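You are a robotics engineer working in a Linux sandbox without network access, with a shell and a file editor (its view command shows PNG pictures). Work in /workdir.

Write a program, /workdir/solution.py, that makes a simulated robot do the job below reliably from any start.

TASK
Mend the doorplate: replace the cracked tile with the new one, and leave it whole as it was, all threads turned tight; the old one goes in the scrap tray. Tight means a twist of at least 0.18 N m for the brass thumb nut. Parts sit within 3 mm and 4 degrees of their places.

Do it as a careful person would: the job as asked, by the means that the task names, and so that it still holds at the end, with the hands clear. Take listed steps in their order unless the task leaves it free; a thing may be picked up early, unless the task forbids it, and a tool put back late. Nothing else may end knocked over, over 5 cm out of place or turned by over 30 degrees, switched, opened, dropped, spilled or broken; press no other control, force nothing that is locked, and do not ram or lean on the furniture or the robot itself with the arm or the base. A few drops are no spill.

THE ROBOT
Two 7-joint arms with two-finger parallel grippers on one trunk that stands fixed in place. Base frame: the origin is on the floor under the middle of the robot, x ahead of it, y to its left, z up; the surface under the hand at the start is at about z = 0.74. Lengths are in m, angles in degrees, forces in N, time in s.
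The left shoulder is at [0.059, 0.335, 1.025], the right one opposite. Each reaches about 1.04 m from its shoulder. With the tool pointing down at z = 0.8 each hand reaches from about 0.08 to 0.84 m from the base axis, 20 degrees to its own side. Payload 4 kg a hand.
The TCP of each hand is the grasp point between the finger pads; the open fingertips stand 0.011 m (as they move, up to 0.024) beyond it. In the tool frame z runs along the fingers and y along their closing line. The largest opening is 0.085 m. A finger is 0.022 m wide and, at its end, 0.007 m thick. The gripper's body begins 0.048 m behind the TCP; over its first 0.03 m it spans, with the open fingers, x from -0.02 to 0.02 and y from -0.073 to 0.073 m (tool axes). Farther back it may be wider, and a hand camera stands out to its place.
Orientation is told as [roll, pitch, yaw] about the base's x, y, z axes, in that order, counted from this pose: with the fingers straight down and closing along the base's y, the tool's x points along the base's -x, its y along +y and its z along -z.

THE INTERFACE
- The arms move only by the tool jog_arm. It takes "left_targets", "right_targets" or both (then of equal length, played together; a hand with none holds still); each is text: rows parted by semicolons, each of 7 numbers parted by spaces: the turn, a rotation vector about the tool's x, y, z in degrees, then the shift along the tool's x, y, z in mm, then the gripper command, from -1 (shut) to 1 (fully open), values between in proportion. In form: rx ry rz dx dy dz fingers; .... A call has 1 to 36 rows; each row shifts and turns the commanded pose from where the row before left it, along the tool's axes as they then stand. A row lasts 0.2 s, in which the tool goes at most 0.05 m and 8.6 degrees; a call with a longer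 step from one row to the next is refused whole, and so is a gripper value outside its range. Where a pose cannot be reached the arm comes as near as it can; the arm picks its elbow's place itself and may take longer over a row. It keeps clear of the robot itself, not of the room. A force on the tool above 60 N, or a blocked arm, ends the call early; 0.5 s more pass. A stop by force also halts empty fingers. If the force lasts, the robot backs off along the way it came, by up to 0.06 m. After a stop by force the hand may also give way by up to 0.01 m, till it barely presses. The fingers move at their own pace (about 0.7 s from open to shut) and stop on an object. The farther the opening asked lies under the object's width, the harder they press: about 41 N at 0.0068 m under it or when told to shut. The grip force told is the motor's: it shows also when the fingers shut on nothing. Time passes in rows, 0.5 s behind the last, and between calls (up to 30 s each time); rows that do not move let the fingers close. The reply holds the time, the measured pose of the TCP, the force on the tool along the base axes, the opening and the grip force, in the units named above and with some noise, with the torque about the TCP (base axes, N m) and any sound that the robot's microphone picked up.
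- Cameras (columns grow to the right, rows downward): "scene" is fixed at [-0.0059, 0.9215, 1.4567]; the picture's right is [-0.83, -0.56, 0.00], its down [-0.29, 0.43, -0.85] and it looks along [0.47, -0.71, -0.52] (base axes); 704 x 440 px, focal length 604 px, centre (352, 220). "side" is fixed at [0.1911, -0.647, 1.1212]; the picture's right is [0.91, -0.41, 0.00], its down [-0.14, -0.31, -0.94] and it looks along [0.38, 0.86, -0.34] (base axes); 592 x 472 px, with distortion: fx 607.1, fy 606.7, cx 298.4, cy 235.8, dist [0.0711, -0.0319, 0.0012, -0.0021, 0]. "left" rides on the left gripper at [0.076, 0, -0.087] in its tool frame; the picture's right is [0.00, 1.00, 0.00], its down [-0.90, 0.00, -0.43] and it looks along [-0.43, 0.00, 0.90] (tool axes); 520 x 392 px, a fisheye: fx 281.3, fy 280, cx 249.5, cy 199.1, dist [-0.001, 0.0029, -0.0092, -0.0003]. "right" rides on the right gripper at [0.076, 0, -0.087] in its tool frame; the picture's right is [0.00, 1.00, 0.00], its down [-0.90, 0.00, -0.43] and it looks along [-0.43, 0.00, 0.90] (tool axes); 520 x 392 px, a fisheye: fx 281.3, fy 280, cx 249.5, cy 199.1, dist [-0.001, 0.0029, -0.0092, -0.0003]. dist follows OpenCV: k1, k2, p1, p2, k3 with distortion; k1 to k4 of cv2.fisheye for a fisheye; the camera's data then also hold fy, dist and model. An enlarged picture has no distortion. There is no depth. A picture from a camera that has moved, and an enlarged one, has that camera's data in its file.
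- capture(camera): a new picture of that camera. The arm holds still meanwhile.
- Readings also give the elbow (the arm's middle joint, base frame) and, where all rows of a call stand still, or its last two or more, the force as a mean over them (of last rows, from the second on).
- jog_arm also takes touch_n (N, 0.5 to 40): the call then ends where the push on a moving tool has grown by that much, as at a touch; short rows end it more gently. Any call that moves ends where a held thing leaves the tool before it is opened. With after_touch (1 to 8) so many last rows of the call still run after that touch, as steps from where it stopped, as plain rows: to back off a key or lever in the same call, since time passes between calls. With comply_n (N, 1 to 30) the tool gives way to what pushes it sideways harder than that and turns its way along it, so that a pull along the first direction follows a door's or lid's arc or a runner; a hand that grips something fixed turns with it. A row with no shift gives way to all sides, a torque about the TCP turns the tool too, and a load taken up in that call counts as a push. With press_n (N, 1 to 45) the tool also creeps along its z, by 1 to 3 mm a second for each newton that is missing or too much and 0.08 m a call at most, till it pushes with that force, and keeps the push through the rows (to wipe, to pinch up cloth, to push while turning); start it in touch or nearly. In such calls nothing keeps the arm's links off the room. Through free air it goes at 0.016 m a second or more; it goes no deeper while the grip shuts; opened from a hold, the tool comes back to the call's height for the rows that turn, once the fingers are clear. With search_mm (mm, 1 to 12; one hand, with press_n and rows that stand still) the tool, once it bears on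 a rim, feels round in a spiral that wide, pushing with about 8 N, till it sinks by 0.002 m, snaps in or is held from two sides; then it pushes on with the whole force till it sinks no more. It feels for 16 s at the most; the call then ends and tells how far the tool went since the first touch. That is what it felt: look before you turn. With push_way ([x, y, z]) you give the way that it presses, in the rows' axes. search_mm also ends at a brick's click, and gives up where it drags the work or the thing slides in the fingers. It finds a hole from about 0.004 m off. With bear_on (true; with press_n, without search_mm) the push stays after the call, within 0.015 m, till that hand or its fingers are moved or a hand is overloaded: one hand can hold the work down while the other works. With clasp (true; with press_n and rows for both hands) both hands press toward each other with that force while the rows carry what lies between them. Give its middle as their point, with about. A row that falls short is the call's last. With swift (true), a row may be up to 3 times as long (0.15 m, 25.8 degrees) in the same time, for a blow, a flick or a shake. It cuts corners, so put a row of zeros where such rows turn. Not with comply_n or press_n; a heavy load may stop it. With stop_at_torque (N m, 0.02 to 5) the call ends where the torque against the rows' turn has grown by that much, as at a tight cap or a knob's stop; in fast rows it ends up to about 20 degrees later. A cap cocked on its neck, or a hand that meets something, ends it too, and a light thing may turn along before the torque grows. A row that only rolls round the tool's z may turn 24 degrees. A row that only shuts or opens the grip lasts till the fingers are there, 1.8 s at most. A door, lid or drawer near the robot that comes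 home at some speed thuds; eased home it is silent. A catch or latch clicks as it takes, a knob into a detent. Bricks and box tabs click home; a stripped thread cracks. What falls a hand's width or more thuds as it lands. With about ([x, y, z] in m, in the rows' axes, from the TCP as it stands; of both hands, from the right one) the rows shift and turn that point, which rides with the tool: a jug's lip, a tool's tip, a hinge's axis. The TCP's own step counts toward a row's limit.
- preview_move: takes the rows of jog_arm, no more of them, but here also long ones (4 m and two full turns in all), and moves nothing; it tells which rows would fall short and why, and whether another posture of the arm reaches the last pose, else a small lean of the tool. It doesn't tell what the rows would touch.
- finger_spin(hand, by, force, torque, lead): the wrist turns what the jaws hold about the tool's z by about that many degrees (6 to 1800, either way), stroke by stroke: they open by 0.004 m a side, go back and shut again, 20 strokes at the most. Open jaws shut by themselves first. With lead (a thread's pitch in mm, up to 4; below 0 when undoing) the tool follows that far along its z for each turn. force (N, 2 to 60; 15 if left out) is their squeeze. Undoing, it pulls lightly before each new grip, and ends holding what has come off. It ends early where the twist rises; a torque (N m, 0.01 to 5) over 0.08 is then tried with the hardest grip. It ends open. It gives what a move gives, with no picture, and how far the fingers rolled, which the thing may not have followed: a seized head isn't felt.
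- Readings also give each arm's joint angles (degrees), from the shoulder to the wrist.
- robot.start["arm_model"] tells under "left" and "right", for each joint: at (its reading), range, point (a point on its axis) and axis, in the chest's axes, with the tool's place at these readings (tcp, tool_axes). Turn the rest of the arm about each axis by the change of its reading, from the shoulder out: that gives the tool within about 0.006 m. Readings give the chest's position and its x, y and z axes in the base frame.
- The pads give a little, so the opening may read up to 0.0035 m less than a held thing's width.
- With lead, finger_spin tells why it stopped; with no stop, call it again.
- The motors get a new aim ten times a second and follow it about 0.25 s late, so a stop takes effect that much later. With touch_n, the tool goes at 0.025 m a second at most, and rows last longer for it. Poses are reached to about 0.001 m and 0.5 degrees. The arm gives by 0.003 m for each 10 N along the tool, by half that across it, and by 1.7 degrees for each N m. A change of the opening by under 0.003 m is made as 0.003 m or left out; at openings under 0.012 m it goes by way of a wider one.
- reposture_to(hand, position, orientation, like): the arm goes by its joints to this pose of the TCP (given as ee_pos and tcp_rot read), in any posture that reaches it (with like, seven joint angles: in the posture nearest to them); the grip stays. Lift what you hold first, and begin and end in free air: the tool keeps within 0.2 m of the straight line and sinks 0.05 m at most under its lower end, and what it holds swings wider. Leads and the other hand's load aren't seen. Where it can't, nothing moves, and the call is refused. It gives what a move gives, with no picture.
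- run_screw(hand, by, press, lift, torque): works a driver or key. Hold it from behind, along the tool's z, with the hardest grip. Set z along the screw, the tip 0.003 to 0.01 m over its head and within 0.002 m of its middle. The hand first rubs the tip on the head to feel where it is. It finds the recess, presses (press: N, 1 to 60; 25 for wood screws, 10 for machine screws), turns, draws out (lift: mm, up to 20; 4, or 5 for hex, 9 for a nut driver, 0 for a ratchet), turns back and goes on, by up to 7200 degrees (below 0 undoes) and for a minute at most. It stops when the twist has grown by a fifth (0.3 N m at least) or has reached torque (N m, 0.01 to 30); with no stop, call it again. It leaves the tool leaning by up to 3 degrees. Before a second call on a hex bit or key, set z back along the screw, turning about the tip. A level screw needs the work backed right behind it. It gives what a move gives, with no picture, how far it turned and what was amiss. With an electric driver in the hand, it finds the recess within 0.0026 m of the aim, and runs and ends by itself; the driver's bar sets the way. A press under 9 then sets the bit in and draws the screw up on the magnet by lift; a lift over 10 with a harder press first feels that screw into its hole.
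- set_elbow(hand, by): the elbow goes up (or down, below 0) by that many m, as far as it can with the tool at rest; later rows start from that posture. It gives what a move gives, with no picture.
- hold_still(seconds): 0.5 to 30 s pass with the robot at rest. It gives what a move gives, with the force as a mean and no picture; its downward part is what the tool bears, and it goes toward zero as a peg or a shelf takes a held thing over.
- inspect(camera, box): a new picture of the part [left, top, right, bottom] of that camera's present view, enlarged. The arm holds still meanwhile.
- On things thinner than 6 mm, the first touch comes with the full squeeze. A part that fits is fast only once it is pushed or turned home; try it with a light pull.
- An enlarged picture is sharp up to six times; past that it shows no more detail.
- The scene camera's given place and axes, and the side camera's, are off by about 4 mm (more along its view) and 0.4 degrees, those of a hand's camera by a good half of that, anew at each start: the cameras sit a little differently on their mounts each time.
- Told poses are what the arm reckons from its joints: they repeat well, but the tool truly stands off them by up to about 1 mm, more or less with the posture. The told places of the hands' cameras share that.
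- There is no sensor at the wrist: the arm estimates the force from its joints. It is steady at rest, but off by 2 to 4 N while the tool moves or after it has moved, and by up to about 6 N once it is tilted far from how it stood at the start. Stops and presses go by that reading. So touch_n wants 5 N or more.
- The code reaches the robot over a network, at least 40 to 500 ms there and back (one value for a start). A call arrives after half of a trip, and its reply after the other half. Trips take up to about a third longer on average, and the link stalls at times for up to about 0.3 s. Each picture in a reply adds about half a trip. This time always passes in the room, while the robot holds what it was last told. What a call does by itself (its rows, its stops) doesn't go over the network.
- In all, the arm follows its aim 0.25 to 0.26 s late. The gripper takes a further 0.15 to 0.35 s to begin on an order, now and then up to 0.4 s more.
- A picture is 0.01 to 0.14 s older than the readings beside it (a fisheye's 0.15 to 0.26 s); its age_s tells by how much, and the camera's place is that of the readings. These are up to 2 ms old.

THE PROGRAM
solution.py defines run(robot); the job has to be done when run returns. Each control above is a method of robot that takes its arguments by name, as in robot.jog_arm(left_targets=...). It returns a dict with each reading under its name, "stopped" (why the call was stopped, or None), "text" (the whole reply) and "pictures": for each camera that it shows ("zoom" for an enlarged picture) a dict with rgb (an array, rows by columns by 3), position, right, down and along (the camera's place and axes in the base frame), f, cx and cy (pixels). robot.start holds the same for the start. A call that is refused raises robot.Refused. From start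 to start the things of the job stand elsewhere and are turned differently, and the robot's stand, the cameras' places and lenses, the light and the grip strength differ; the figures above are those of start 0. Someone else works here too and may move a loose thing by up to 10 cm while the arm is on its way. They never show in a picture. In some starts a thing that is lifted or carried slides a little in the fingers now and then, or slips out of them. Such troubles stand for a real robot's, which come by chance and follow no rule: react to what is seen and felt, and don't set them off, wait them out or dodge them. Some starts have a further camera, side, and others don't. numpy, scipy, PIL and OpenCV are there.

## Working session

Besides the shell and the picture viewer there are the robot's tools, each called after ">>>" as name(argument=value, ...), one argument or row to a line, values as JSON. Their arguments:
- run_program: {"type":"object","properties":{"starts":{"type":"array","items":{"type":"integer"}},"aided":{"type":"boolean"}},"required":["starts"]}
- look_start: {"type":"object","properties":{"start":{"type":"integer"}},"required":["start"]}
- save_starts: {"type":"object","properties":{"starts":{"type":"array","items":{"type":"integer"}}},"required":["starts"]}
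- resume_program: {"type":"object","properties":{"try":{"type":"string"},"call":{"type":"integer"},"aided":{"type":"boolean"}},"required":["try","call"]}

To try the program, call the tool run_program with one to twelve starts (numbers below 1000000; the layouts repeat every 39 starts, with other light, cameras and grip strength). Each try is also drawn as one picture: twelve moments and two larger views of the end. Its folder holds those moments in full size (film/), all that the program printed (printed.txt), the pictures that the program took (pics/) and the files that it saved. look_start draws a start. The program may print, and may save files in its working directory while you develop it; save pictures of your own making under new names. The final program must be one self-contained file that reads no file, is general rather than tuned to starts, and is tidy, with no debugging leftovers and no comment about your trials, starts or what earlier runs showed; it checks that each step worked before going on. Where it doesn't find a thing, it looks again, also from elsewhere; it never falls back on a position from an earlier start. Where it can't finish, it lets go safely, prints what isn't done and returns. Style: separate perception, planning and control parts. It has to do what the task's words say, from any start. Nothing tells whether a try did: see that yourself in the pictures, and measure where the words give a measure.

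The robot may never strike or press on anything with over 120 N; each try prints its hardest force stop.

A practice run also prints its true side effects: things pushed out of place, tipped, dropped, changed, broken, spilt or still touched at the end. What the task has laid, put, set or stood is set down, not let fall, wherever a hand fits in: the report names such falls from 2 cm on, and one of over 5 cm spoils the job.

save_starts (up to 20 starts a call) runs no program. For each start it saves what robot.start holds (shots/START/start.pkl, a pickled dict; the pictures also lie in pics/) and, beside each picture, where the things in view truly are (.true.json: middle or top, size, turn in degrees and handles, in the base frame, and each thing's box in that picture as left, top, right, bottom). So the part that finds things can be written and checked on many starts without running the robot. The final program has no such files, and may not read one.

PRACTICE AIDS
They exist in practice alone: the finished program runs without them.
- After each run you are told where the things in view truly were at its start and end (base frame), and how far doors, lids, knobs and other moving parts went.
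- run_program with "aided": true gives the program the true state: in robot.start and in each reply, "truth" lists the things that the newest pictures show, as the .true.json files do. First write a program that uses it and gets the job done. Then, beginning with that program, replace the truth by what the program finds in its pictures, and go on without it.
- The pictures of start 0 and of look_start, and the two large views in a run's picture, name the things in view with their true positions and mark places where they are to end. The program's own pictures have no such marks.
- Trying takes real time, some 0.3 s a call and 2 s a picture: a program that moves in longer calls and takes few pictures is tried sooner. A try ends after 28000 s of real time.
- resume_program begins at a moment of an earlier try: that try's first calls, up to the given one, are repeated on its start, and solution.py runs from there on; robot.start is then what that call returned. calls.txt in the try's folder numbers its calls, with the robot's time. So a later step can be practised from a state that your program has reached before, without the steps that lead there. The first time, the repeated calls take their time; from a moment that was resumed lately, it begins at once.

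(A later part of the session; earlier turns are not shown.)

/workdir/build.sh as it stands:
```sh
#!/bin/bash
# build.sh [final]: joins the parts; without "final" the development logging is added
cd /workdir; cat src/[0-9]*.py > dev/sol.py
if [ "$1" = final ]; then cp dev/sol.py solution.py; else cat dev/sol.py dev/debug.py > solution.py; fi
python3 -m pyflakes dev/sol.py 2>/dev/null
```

```bash
cd /workdir && cat src/50_job.py
```

```text
# ======================================================================================
# The job
# ======================================================================================

WORK_AREA = (0.6, -0.05), 0.55      # the middle and the radius of what the hands can reach


class Bench:
    """What is known of the things on the table, and the ways of looking that keep it up to date."""

    def __init__(self, robot):
        self.robot = robot
        self.hands = {side: Hand(robot, side) for side in SIDES}
        self.cameras = {name: Camera(picture) for name, picture in robot.start['pictures'].items() if name not in SIDES}
        self.active = None
        self.z = TABLE_Z
        self.table = None
        self.plate = None
        self.plate_home = None
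        self.plate_shape = PLATE
        self.things = {}            # what lies loose on the table: name -> (part, pose)

    def use(self, hand):
        """Gives the bench to this hand."""
        if self.active is not hand:
            for other in self.hands.values():
                if other is not hand:
                    other.rest()
            self.active = hand
        if not hand.calibrated and self.table:
            self.calibrate(hand)

    def travel(self, hand, goal):
        height = self.z + 0.085
        if hand.part:
            height = self.z + CARRY_HEIGHT + hand.pose[2, 3] - hand.part_pose[2, 3]
        hand.travel(goal, height)

    def look(self, name, points=None):
        """A view from the named camera, with whatever its hand holds masked out."""
        if name in self.cameras:
            return View(take_picture(self.robot, name, self.cameras[name], points))
        hand = self.hands[name]
        view = hand.look(points)
        if hand.part:
            view.hide(hand.part.hull(hand.part_pose, 2 * MM))
        return view

    def viewpoints(self, hand, pose, height):
        """Takes the hand over the pose and yields at three yaws, so that no glare spoils every view."""
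        place = within_reach(hand.side, pose_at([*pose[:2, 3], self.z + height]))[:3, 3]
        way = 1 if hand.yaw < middle_yaw(hand.side, hand.aim[:3, 3]) else -1
        for turn in (-120, 0, 120):
            self.travel(hand, pose_at(place, middle_yaw(hand.side, place) + way * turn))
            yield

    def is_it(self, view, part, pose):
        """Tells the part from pictures of it, from its twin and from a nut that is already on its stud."""
        if pose is None or not -0.012 < pose[2, 3] - self.z < 0.055 or np.linalg.norm(tilt_of(pose)) > 35:
            return False
        if part in (NEW_TILE, OLD_TILE):
            return is_chipped(view, pose) == (part is OLD_TILE)
        return True

    def scan(self, name, part, middle, reach, heights=(0,), skip=()):
        """Looks over an area for the part, then at the likely places enlarged."""
        whole = self.look(name)
        found = [hit for height in heights for hit in match(whole, part, [*middle, self.z + height], reach)]
        for score, guess in sorted(found, key=lambda hit: -hit[0])[:4]:
            if score > 0.28 and all(gap(guess, other) > 0.02 for other in skip):
                view = self.look(name, part.hull(guess, 0.02))
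                pose = measure(view, part, guess, LOOSE)
                if self.is_it(view, part, pose):
                    return pose
        return None

    def search(self, part, heights=(0,), skip=()):
        """Finds the part anywhere on the table: with every camera as it stands, then with the hands elsewhere."""
        def sweeps():
            yield from ('right', *self.cameras, 'left')
            for hand in self.hands.values():
                if self.active in (None, hand) or not self.active.part:
                    self.use(hand)
                    for x, y in ((0.45, 0.05), (0.5, 0.3)):
                        for _ in self.viewpoints(hand, pose_at((x, y * SIDES[hand.side], 0)), 0.29):
                            yield hand.side
                    hand.rest()
            yield from self.cameras

        for name in sweeps():
            pose = self.scan(name, part, *WORK_AREA, heights, skip)
            if pose is not None:
                return pose
        raise Trouble(f'the {part.name} is nowhere to be seen')

    def locate(self, hand, part, guess, play=LOOSE, skip=()):
        """The part's pose: where it should be, else near there from other sides, else anywhere."""
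        view = self.look(hand.side, part.hull(guess, 0.015))
        pose = measure(view, part, guess, play)
        if self.is_it(view, part, pose):
            return pose
        heights = (0,) if part.name == PLATE.name else (3 * MM, BACK_TOP, NUT_SEAT)
        for _ in self.viewpoints(hand, guess, 0.15):
            pose = self.scan(hand.side, part, guess[:2, 3], 0.2, heights, skip)
            if pose is not None:
                break
        else:
            pose = self.search(part, heights, skip)
            self.use(hand)
        return turned_like(part, pose, guess)

    def see_plate(self, hand):
        pose = self.locate(hand, self.plate_shape, self.plate, LYING)
        self.plate = pose_at([*pose[:2, 3], self.z], yaw_of(pose))

    def approach_plate(self, hand, hover):
        """Brings the hand to a pose in the plate's frame and sees that the plate is still there."""
        self.use(hand)
        for _ in range(3):
            before = self.plate
            self.travel(hand, within_reach(hand.side, before @ hover))
            self.see_plate(hand)
            if not differs(before, self.plate):
                return
            self.plate_home = self.plate @ np.linalg.inv(before) @ self.plate_home
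        raise Trouble('the doorplate does not stay put')

    def calibrate(self, hand):
        """Finds how the hand's camera sits, from views of the plate from three sides; returns the views."""
        for _ in range(3):
            views = [hand.look() for _ in self.viewpoints(hand, self.plate, 0.13)]
            play = LYING if self.table else (*LYING[:2], 5 * MM, *LYING[3:])
            found = fit(views, self.plate_shape, self.plate, play, 8 * MM, calibrate=True)
            if found.good:
                hand.camera.mount, hand.calibrated = found.mount, True
                self.plate = pose_at([*found.pose[:2, 3], self.z], yaw_of(found.pose))
                return views
            self.see_plate(hand)
        raise Trouble(f'the {hand.side} camera gives no steady view of the doorplate')

    def free_spot(self, part, near, sides, yaws, **needs):
        others = list(self.things.values())
        if part is not PLATE:
            others.append((PLATE, self.plate))
        return self.table.spot(part, near, sides, others, yaws, **needs)


def differs(a, b, distance=8 * MM, angle=8):
    change = np.linalg.inv(a) @ b
    return np.linalg.norm(change[:3, 3]) > distance or Rotation.from_matrix(change[:3, :3]).magnitude() > np.radians(angle)


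class Job:
    """The steps of the repair. Each one looks first and checks its result."""

    def __init__(self, robot):
        self.bench = Bench(robot)
        self.hand = None            # the hand that works at the plate
        self.pocket = None          # the seat of the seven, in the plate's frame
        self.tight = []             # the studs whose nuts are done up

    def steps(self):
        nuts = list(zip(('left', 'right'), STUDS_X))
        return [('finding the things', self.survey),
                ('measuring the doorplate', self.study_plate),
                *[(f'taking off the {name} nut', partial(self.take_off_nut, x)) for name, x in nuts],
                ('taking off the frame', self.take_off_frame),
                ('putting the cracked tile in the scrap tray', self.scrap_old_tile),
                ('fitting the new tile', self.fit_new_tile),
                ('fitting the frame', self.fit_frame),
                *[(f'doing up the {name} nut', partial(self.fit_nut, x)) for name, x in nuts],
                ('leaving the doorplate where it lay', self.put_plate_back)]

    # ---- finding ---------------------------------------------------------------------

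    def survey(self):
        bench = self.bench
        plate = bench.search(PLATE)
        bench.plate = pose_at([*plate[:2, 3], bench.z], yaw_of(plate))
        bench.things[TRAY.name] = TRAY, bench.search(TRAY)
        bench.things[NEW_TILE.name] = NEW_TILE, bench.search(NEW_TILE, (8 * MM,), [plate])
        spans = {side: span(side, plate[:3, 3]) for side in SIDES}
        self.hand = bench.hands['right' if spans['right'] < UPRIGHT_REACH else min(spans, key=spans.get)]

    def study_plate(self):
        """Calibrates the camera, feels how high the plate lies, reads its digits and maps the table."""
        bench, hand = self.bench, self.hand
        wide = [View(bench.robot.start['pictures'][side], hidden=gripper_solids(other.start, FULL_OPENING))
                for side, other in bench.hands.items()]
        bench.use(hand)
        views = bench.calibrate(hand)
        self.feel_height()
        found = fit(views, PLATE, bench.plate, (*LYING[:2], 0.1 * MM, 0.03, 0.03, 5), 8 * MM, calibrate=True)
        hand.camera.mount = found.mount
        views = [view.mounted(found.mount) for view in views]
        bench.plate, x = find_seven(views, pose_at([*found.pose[:2, 3], bench.z], yaw_of(found.pose)))
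        bench.plate_home = bench.plate
        bench.table = Table(views + wide, bench.plate)
        self.pocket = pose_at((x, 0, POCKET_FLOOR))

    def feel_height(self):
        """Sets the fingertips on the plate's back, on both sides of the frame."""
        bench, hand = self.bench, self.hand
        hand.set_opening(0.075)
        touch = self.easiest(pose_at((0, 0, BACK_TOP + finger_reach(0.075))))
        goal = bench.plate @ touch
        if not reaches(hand.side, raised(goal, LOOK_HEIGHT)):
            return
        bench.travel(hand, raised(goal, 0.035))
        error = hand.feel(raised(goal, -10 * MM)) - 10 * MM
        hand.go(raised(goal, LOOK_HEIGHT))
        if abs(error) < 8 * MM:
            bench.z += error
            bench.plate = raised(bench.plate, error)

    def easiest(self, local):
        """Of a hand pose in the plate's frame and the same turned by half, the one that twists the wrist less."""
        return min((local, local @ pose_at(yaw=180)), key=lambda pose: twist_of(self.hand.side, self.bench.plate @ pose))

    # ---- picking and placing -----------------------------------------------------------

    def handle(self, hand, part, pose, deliver, goal=None):
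        """Picks the part up and calls `deliver`, which returns None when done and else where the part now lies.

        A part that has moved, or has slipped, is looked for again. One that this hand cannot take
        upright is first brought to a free place where it can.
        """
        bench = self.bench
        for _ in range(10):
            user = hand if hand.part else self.choose_hand(hand, part, pose)
            try:
                if not user.part:
                    guess, grasp = pose, choose_grasp(user.side, part, pose, goal)
                    pose = self.look_before_grasp(user, part, guess, grasp)
                    if differs(guess, pose):
                        continue
                    self.pick(user, part, pose, grasp)
                pose = deliver() if user is hand and user.grasp.plain else self.park(user, [hand.side])
                if pose is None:
                    return
            except Slipped as slip:
                print(f'{slip}; looking for it again')
                if user.last_held is not None:
                    pose = pose_at([*user.last_held[:2, 3], bench.z], yaw_of(user.last_held))
                self.withdraw(user)
        raise Trouble(f'the {part.name} could not be brought to its place')

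    def choose_hand(self, hand, part, pose):
        for user in (hand, *self.bench.hands.values()):
            if choose_grasp(user.side, part, pose):
                return user
        raise Trouble(f'the {part.name} lies out of reach')

    def look_before_grasp(self, hand, part, guess, grasp):
        bench = self.bench
        bench.use(hand)
        hand.opening = min(grasp.width + 0.016 + abs(grasp.skew) * 0.7 * MM, FULL_OPENING)
        bench.travel(hand, backed_off(grasp_pose(guess, grasp), LOOK_HEIGHT))
        pose = bench.locate(hand, part, guess, skip=[bench.plate @ pose_at((x, 0, 0)) for x in self.tight])
        tilt = tilt_of(pose) if np.linalg.norm(tilt_of(pose)) > 3 else (0, 0)
        return pose_at([*pose[:2, 3], max(pose[2, 3], bench.z)], yaw_of(pose), tilt)

    def grip(self, hand, part, pose, grasp):
        goal = grasp_pose(pose, grasp)
        hand.last_held = None
        self.bench.travel(hand, backed_off(goal, 0.035))
        if hand.feel(goal) > 2.5 * MM:
            raise Slipped(f'the fingers met something on their way down to the {part.name}')
        hand.shut_on(part, grasp)

    def pick(self, hand, part, pose, grasp):
        self.grip(hand, part, pose, grasp)
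        self.lift(hand)

    def lift(self, hand):
        height = max(self.bench.z + CARRY_HEIGHT - hand.part_pose[2, 3], 0.015)
        hand.go(raised(hand.aim, height), 6 * MM)

    def withdraw(self, hand):
        """Opens the fingers and draws them back."""
        if hand.part or hand.opening < hand.width + 4 * MM:
            hand.let_go()
        hand.go(backed_off(hand.aim, 0.02), 10 * MM)
        hand.go(within_reach(hand.side, raised(hand.aim, max(self.bench.z + 0.09 - hand.aim[2, 3], 0.02))))

    def carry_over(self, hand, place):
        self.bench.travel(hand, raised(place, self.bench.z + CARRY_HEIGHT - place[2, 3]) @ np.linalg.inv(hand.hold))

    def see_hold(self, hand, points=()):
        """Measures how the part lies in the fingers; returns the view, which shows the points too."""
        view = hand.look(np.vstack([hand.part.hull(hand.part_pose, 4 * MM), *points]))
        pose = measure(view, hand.part, hand.part_pose, HELD)
        if pose is not None:
            hand.hold = np.linalg.inv(hand.pose) @ pose
        view.hide(hand.part.hull(hand.part_pose, 1 * MM))
        return view

    def set_down(self, hand, place):
        """Lowers the held part till it stands; lets go only if that is at the height of the place."""
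        self.carry_over(hand, place)
        self.see_hold(hand)
        goal = place @ np.linalg.inv(hand.hold)
        hand.go(raised(goal, 0.035))
        if abs(hand.feel(raised(goal, -5 * MM)) - 5 * MM) > 3 * MM:
            self.lift(hand)
            return False
        self.withdraw(hand)
        return True

    def park(self, hand, sides=()):
        """Sets the held part down on bare table that the given hands reach too; returns its pose."""
        bench, part = self.bench, hand.part
        for _ in range(4):
            yaws = yaw_of(hand.part_pose) + (np.array([0, 15, -15, 30, -30, 45, -45, 60, -60, 90]) if part is FRAME else [0])
            spot = bench.free_spot(part, hand.part_pose, [hand.side, *sides], yaws, room=0.03 if hand.grasp.plain else 0.08)
            if part is not FRAME:
                limit = 150 if hand.grasp.plain else 0
                twist = hand.yaw - middle_yaw(hand.side, spot[:3, 3])
                spot = spot @ pose_at(yaw=np.clip(twist, -limit, limit) - twist)
            if self.set_down(hand, spot):
                return spot
            bench.table.strike_out(part, spot)
        raise Trouble(f'the {part.name} finds no firm place on the table')

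    def put_aside(self, name):
        """Parks the held part and sees that it lies there."""
        part = self.hand.part
        self.bench.things[name] = part, self.bench.locate(self.hand, part, self.park(self.hand))

    def fit_in(self, seat, entry):
        """Lowers the held part into its seat on the plate, which it enters `entry` higher up."""
        bench, hand = self.bench, self.hand
        for nudge in ((0, 0), (0, 0), (0, 0), (0.6, 0), (-0.6, 0), (0, 0.6), (0, -0.6), (1.1, 0), (-1.1, 0)):
            goal = self.take_aim(seat) @ pose_at([*np.multiply(nudge, MM), 0]) @ np.linalg.inv(hand.hold)
            hand.go(raised(goal, entry + 8 * MM))
            hand.settle(raised(goal, entry + 2 * MM))
            short = hand.feel(raised(goal, -3 * MM)) - 3 * MM
            if short > 1.8 * MM and hand.part is NUT:
                hand.wiggle(0.7 * MM)
                short = hand.feel(raised(goal, -3 * MM)) - 3 * MM
            if short < 1.8 * MM:
                return
            self.lift(hand)
        raise Trouble(f'the {hand.part.name} does not go into its place')

    def take_aim(self, seat):
        """Holds the part by its seat and measures both in one picture; returns the seat's pose."""
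        bench, hand = self.bench, self.hand
        for _ in range(3):
            before = bench.plate
            aside = (hand.part is NUT) * 0.02 * (before @ seat @ np.linalg.inv(hand.hold))[:3, 0]
            self.carry_over(hand, moved(before @ seat, aside))
            nearby = transform(hand.pose, box((-0.11, 0), (-0.056, 0.056), (0,))) * (1, 1, 0) + (0, 0, bench.z + BACK_TOP)
            view = self.see_hold(hand, [nearby])
            found = fit([view], BACK if hand.part is NUT else bench.plate_shape, before, KNOWN)
            if found.support > 0.5:
                bench.plate = pose_at([*found.pose[:2, 3], bench.z], yaw_of(found.pose))
                break
            bench.see_plate(hand)
            if not differs(before, bench.plate):
                return bench.plate @ seat
            bench.plate_home = bench.plate @ np.linalg.inv(before) @ bench.plate_home
        else:
            raise Trouble('the doorplate does not stay put')
        plate = pose_at((found.pose @ seat)[:3, 3], yaw_of(found.pose)) @ pose_at(-seat[:3, 3])
        if hand.part is NUT:
            tip = fit([view], STUD_TIP, plate @ pose_at((seat[0, 3], 0, STUD_TOP)), (1 * MM, 1 * MM, 0.01 * MM, 0.01, 0.01, 0.01), 1.5 * MM)
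            if tip.good:
                plate = tip.pose @ pose_at((-seat[0, 3], 0, -STUD_TOP))
        return plate @ seat

    def misplaced(self, part, seat):
        """Looks at a part that was let go in its seat; returns None if it lies right, else its pose."""
        bench, hand = self.bench, self.hand
        bench.see_plate(hand)
        pose = bench.locate(hand, part, bench.plate @ seat, (*LYING[:2], 3 * MM, 3, 3, 5))
        return pose if differs(bench.plate @ seat, pose, 2.5 * MM, 3) else None

    def slide_plate(self, goal):
        """Draws the plate over the table by its frame."""
        bench, hand = self.bench, self.hand
        seat = pose_at((0, 0, FRAME_SEAT))
        local = self.easiest(seat @ plain_grasp(FRAME).hand)
        hand.opening = 0.075
        bench.approach_plate(hand, backed_off(local, LOOK_HEIGHT))
        self.grip(hand, FRAME, bench.plate @ seat, Grasp(FRAME.size[1], np.linalg.inv(seat) @ local))
        goal = goal()
        hand.settle(goal @ local)
        bench.plate = goal
        self.withdraw(hand)
        bench.see_plate(hand)

    # ---- the steps ---------------------------------------------------------------------

    def draw_plate_near(self):
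        bench, side = self.bench, self.hand.side
        studs = [(x, 0, 0) for x in STUDS_X]
        if span(side, transform(bench.plate, studs)).max() > UPRIGHT_REACH + 0.01:
            self.slide_plate(lambda: bench.free_spot(PLATE, bench.plate, [side], [yaw_of(bench.plate)], works=studs))

    def nut_grip(self, x):
        """The hand's pose at the tight nut, in the plate's frame."""
        return pose_at((x, 0, NUT_SEAT)) @ plain_grasp(NUT).hand

    def take_off_nut(self, x):
        bench, hand = self.bench, self.hand
        self.draw_plate_near()
        self.free_nut(x)
        self.handle(hand, NUT, hand.part_pose, partial(self.put_aside, x))

    def free_nut(self, x):
        """Undoes the nut and lifts it off its stud."""
        bench, hand = self.bench, self.hand
        position = (bench.plate @ self.nut_grip(x))[:3, 3]
        start = nearest(yaw_of(bench.plate), middle_yaw(hand.side, position) - 150, NUT_FLATS)
        local = self.nut_grip(x) @ pose_at(yaw=start - yaw_of(bench.plate))
        hand.opening = NUT_OPENING + 5 * MM
        bench.approach_plate(hand, backed_off(local, LOOK_HEIGHT))
        seat = bench.plate @ local
        hand.go(backed_off(seat, 0.025))
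        if hand.feel(seat) > 2.5 * MM:
            raise Blocked('the fingers met something on their way down to the thumb nut')
        turn_nut(hand, NUT_FLATS, 4 * MM, 5)
        wind(hand, hand.yaw, seat[2, 3])
        before = bench.plate
        turned = measure(bench.look(hand.side), PLATE, before, LYING, 0.08)
        if turned is not None and differs(before, turned, 0.03, 15):
            raise Trouble('the doorplate turns along with the thumb nut')
        for turns in (THREAD_TURNS + 0.7, 1.5, 1.5):
            unscrew(hand, seat, turns)
            hand.go(raised(hand.aim, 0.015), 4 * MM)
            plate = measure(bench.look(hand.side), PLATE, before, LOOSE)
            if plate is None or transform(plate, (x, 0, 0))[2] < bench.z + 5 * MM:
                return
            hand.go(raised(hand.aim, -0.015), 4 * MM)
            hand.let_go()
            seat = raised(seat, (turns > THREAD_TURNS) * (THREAD_TURNS - 1) * THREAD_PITCH)
        raise Trouble('the thumb nut does not come off its stud')

    def take_off_frame(self):
        bench, seat = self.bench, pose_at((0, 0, FRAME_SEAT))
        bench.approach_plate(self.hand, backed_off(self.easiest(seat @ plain_grasp(FRAME).hand), LOOK_HEIGHT))
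        self.handle(self.hand, FRAME, bench.plate @ seat, partial(self.put_aside, FRAME.name))
        bench.plate_shape = BARE_PLATE

    def scrap_old_tile(self):
        bench = self.bench
        bench.approach_plate(self.hand, backed_off(self.easiest(self.pocket @ plain_grasp(OLD_TILE).hand), LOOK_HEIGHT))
        tray = bench.things[TRAY.name][1]
        hand = self.hand
        if span(hand.side, tray[:3, 3]) > UPRIGHT_REACH - 0.03:
            hand = bench.hands[min(SIDES, key=lambda side: span(side, tray[:3, 3]))]

        def deliver():
            for _ in range(3):
                guess = bench.things[TRAY.name][1]
                twist = hand.yaw - middle_yaw(hand.side, guess[:3, 3])
                yaw = yaw_of(hand.part_pose) + np.clip(twist, -150, 150) - twist
                self.carry_over(hand, pose_at([*guess[:2, 3], bench.z], yaw))
                tray = bench.locate(hand, TRAY, pose_at([*guess[:2, 3], bench.z], yaw_of(guess)), LYING)
                bench.things[TRAY.name] = TRAY, tray
                place = pose_at([*tray[:2, 3], bench.z + TRAY_FLOOR], yaw)
                if gap(guess, tray) < 0.02 and self.set_down(hand, place):
                    pose = bench.locate(hand, OLD_TILE, place)
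                    return pose if differs(place, pose, 0.025, 30) else None
            raise Trouble('the cracked tile does not come to rest in the scrap tray')

        self.handle(hand, OLD_TILE, bench.plate @ self.pocket, deliver)

    def fit_part(self, part, seat, entry):
        def deliver():
            self.fit_in(seat, entry)
            self.withdraw(self.hand)
            self.bench.plate_shape = PLATE if part is FRAME else BARE_PLATE
            return self.misplaced(part, seat)

        self.handle(self.hand, part, self.bench.things.pop(part.name)[1], deliver, self.bench.plate @ seat)

    def fit_new_tile(self):
        self.fit_part(NEW_TILE, self.pocket, BACK_TOP - POCKET_FLOOR)

    def fit_frame(self):
        self.fit_part(FRAME, pose_at((0, 0, FRAME_SEAT)), STUD_TOP - FRAME_SEAT)

    def fit_nut(self, x):
        bench, hand = self.bench, self.hand
        thread_start = NUT_SEAT + THREAD_TURNS * THREAD_PITCH

        def deliver():
            local = self.easiest(self.nut_grip(x))
            self.fit_in(pose_at((x, 0, thread_start), yaw_of(local @ hand.hold)), STUD_TOP - thread_start)
            twist = screw_down(hand, pose_at([*hand.part_pose[:2, 3], (bench.plate @ local)[2, 3]]))
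            self.withdraw(hand)
            pose = self.misplaced(NUT, pose_at((x, 0, NUT_SEAT)))
            if pose is None and twist:
                print(f'The thumb nut is done up with {twist:.2f} N m.')
                return None
            raise Trouble('the thumb nut does not get tight on its seat')

        self.draw_plate_near()
        self.handle(hand, NUT, bench.things.pop(x)[1], deliver)
        self.tight.append(x)

    def put_plate_back(self):
        bench = self.bench
        for _ in range(2):
            if differs(bench.plate_home, bench.plate, 1.5 * MM, 1.5):
                self.slide_plate(lambda: bench.plate_home)

    def finish(self):
        """Sets down whatever is still held and takes the hands away."""
        for hand in self.bench.hands.values():
            with suppress(Trouble, self.bench.robot.Refused):
                if hand.part and hand.part_pose[2, 3] > self.bench.z + STUD_TOP:
                    self.park(hand)
            with suppress(Trouble, self.bench.robot.Refused):
                if hand.part:
                    hand.feel(raised(hand.aim, self.bench.z - hand.part_pose[2, 3]))
                if hand.aim[2, 3] < self.bench.z + 0.08:
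                    self.withdraw(hand)
            with suppress(Trouble, self.bench.robot.Refused):
                hand.rest()


def run(robot):
    job = Job(robot)
    steps = job.steps()
    try:
        while steps:
            steps[0][1]()
            steps.pop(0)
        print('The doorplate is mended.')
    except (Trouble, robot.Refused) as trouble:
        print(f'Stopped because {trouble}. Not done: ' + ', '.join(name for name, _ in steps) + '.')
    job.finish()
```

```bash
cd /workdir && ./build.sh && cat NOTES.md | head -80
```

```text
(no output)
```

>>> run_program(
  starts=[0],
)

```text
start 0: the program ran to its end; ended at 1160 s after 624 calls; force stops 0; side effects: none; picture: runs/015_start0/film.png
truly, at the start (base frame, m): doorplate back middle [0.53, 0.012, 0.762], turned -91.0 degrees; new tile middle [0.483, -0.213, 0.752], turned -20.0 degrees; number five tile middle [0.53, 0.061, 0.758], turned -91.0 degrees; number three tile middle [0.529, -0.037, 0.758], turned -91.0 degrees; tile frame middle [0.53, 0.012, 0.769], turned -91.0 degrees; brass thumb nut middle [0.531, 0.103, 0.78], turned -91.0 degrees; brass thumb nut middle [0.528, -0.079, 0.78], turned -91.0 degrees; cracked tile middle [0.53, 0.012, 0.758], turned -91.0 degrees; scrap tray top [0.561, 0.283, 0.744], turned -79.0 degrees; scrap tray middle [0.561, 0.283, 0.752], turned -79.0 degrees; tile board middle [0.584, -0.306, 0.748], turned -93.0 degrees; doorplate leaflet middle [0.794, 0.101, 0.873], turned -86.0 degrees
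truly, at the end (base frame, m): doorplate back middle [0.505, 0.023, 0.762], turned -103.0 degrees; new tile middle [0.504, 0.023, 0.758], turned -103.0 degrees; number five tile middle [0.515, 0.07, 0.758], turned -102.0 degrees; number three tile middle [0.493, -0.025, 0.758], turned -103.0 degrees; tile frame middle [0.504, 0.024, 0.769], turned -102.0 degrees; brass thumb nut middle [0.524, 0.112, 0.78], turned 52.0 degrees; brass thumb nut middle [0.419, -0.071, 0.747], turned 108.0 degrees; cracked tile middle [0.561, 0.283, 0.75], turned -128.0 degrees; scrap tray top [0.561, 0.283, 0.744], turned -79.0 degrees; scrap tray middle [0.561, 0.283, 0.752], turned -79.0 degrees; tile board middle [0.584, -0.306, 0.748], turned -93.0 degrees; green plaque middle [0.121, -0.7, 0.957], turned -180.0 degrees
the fingers did not get hold of the thumb nut; looking for it again
Stopped because the thumb nut does not get tight on its seat. Not done: doing up the left nut, doing up the right nut, leaving the doorplate where it lay.
sim 1160 s, real 2113 s
```

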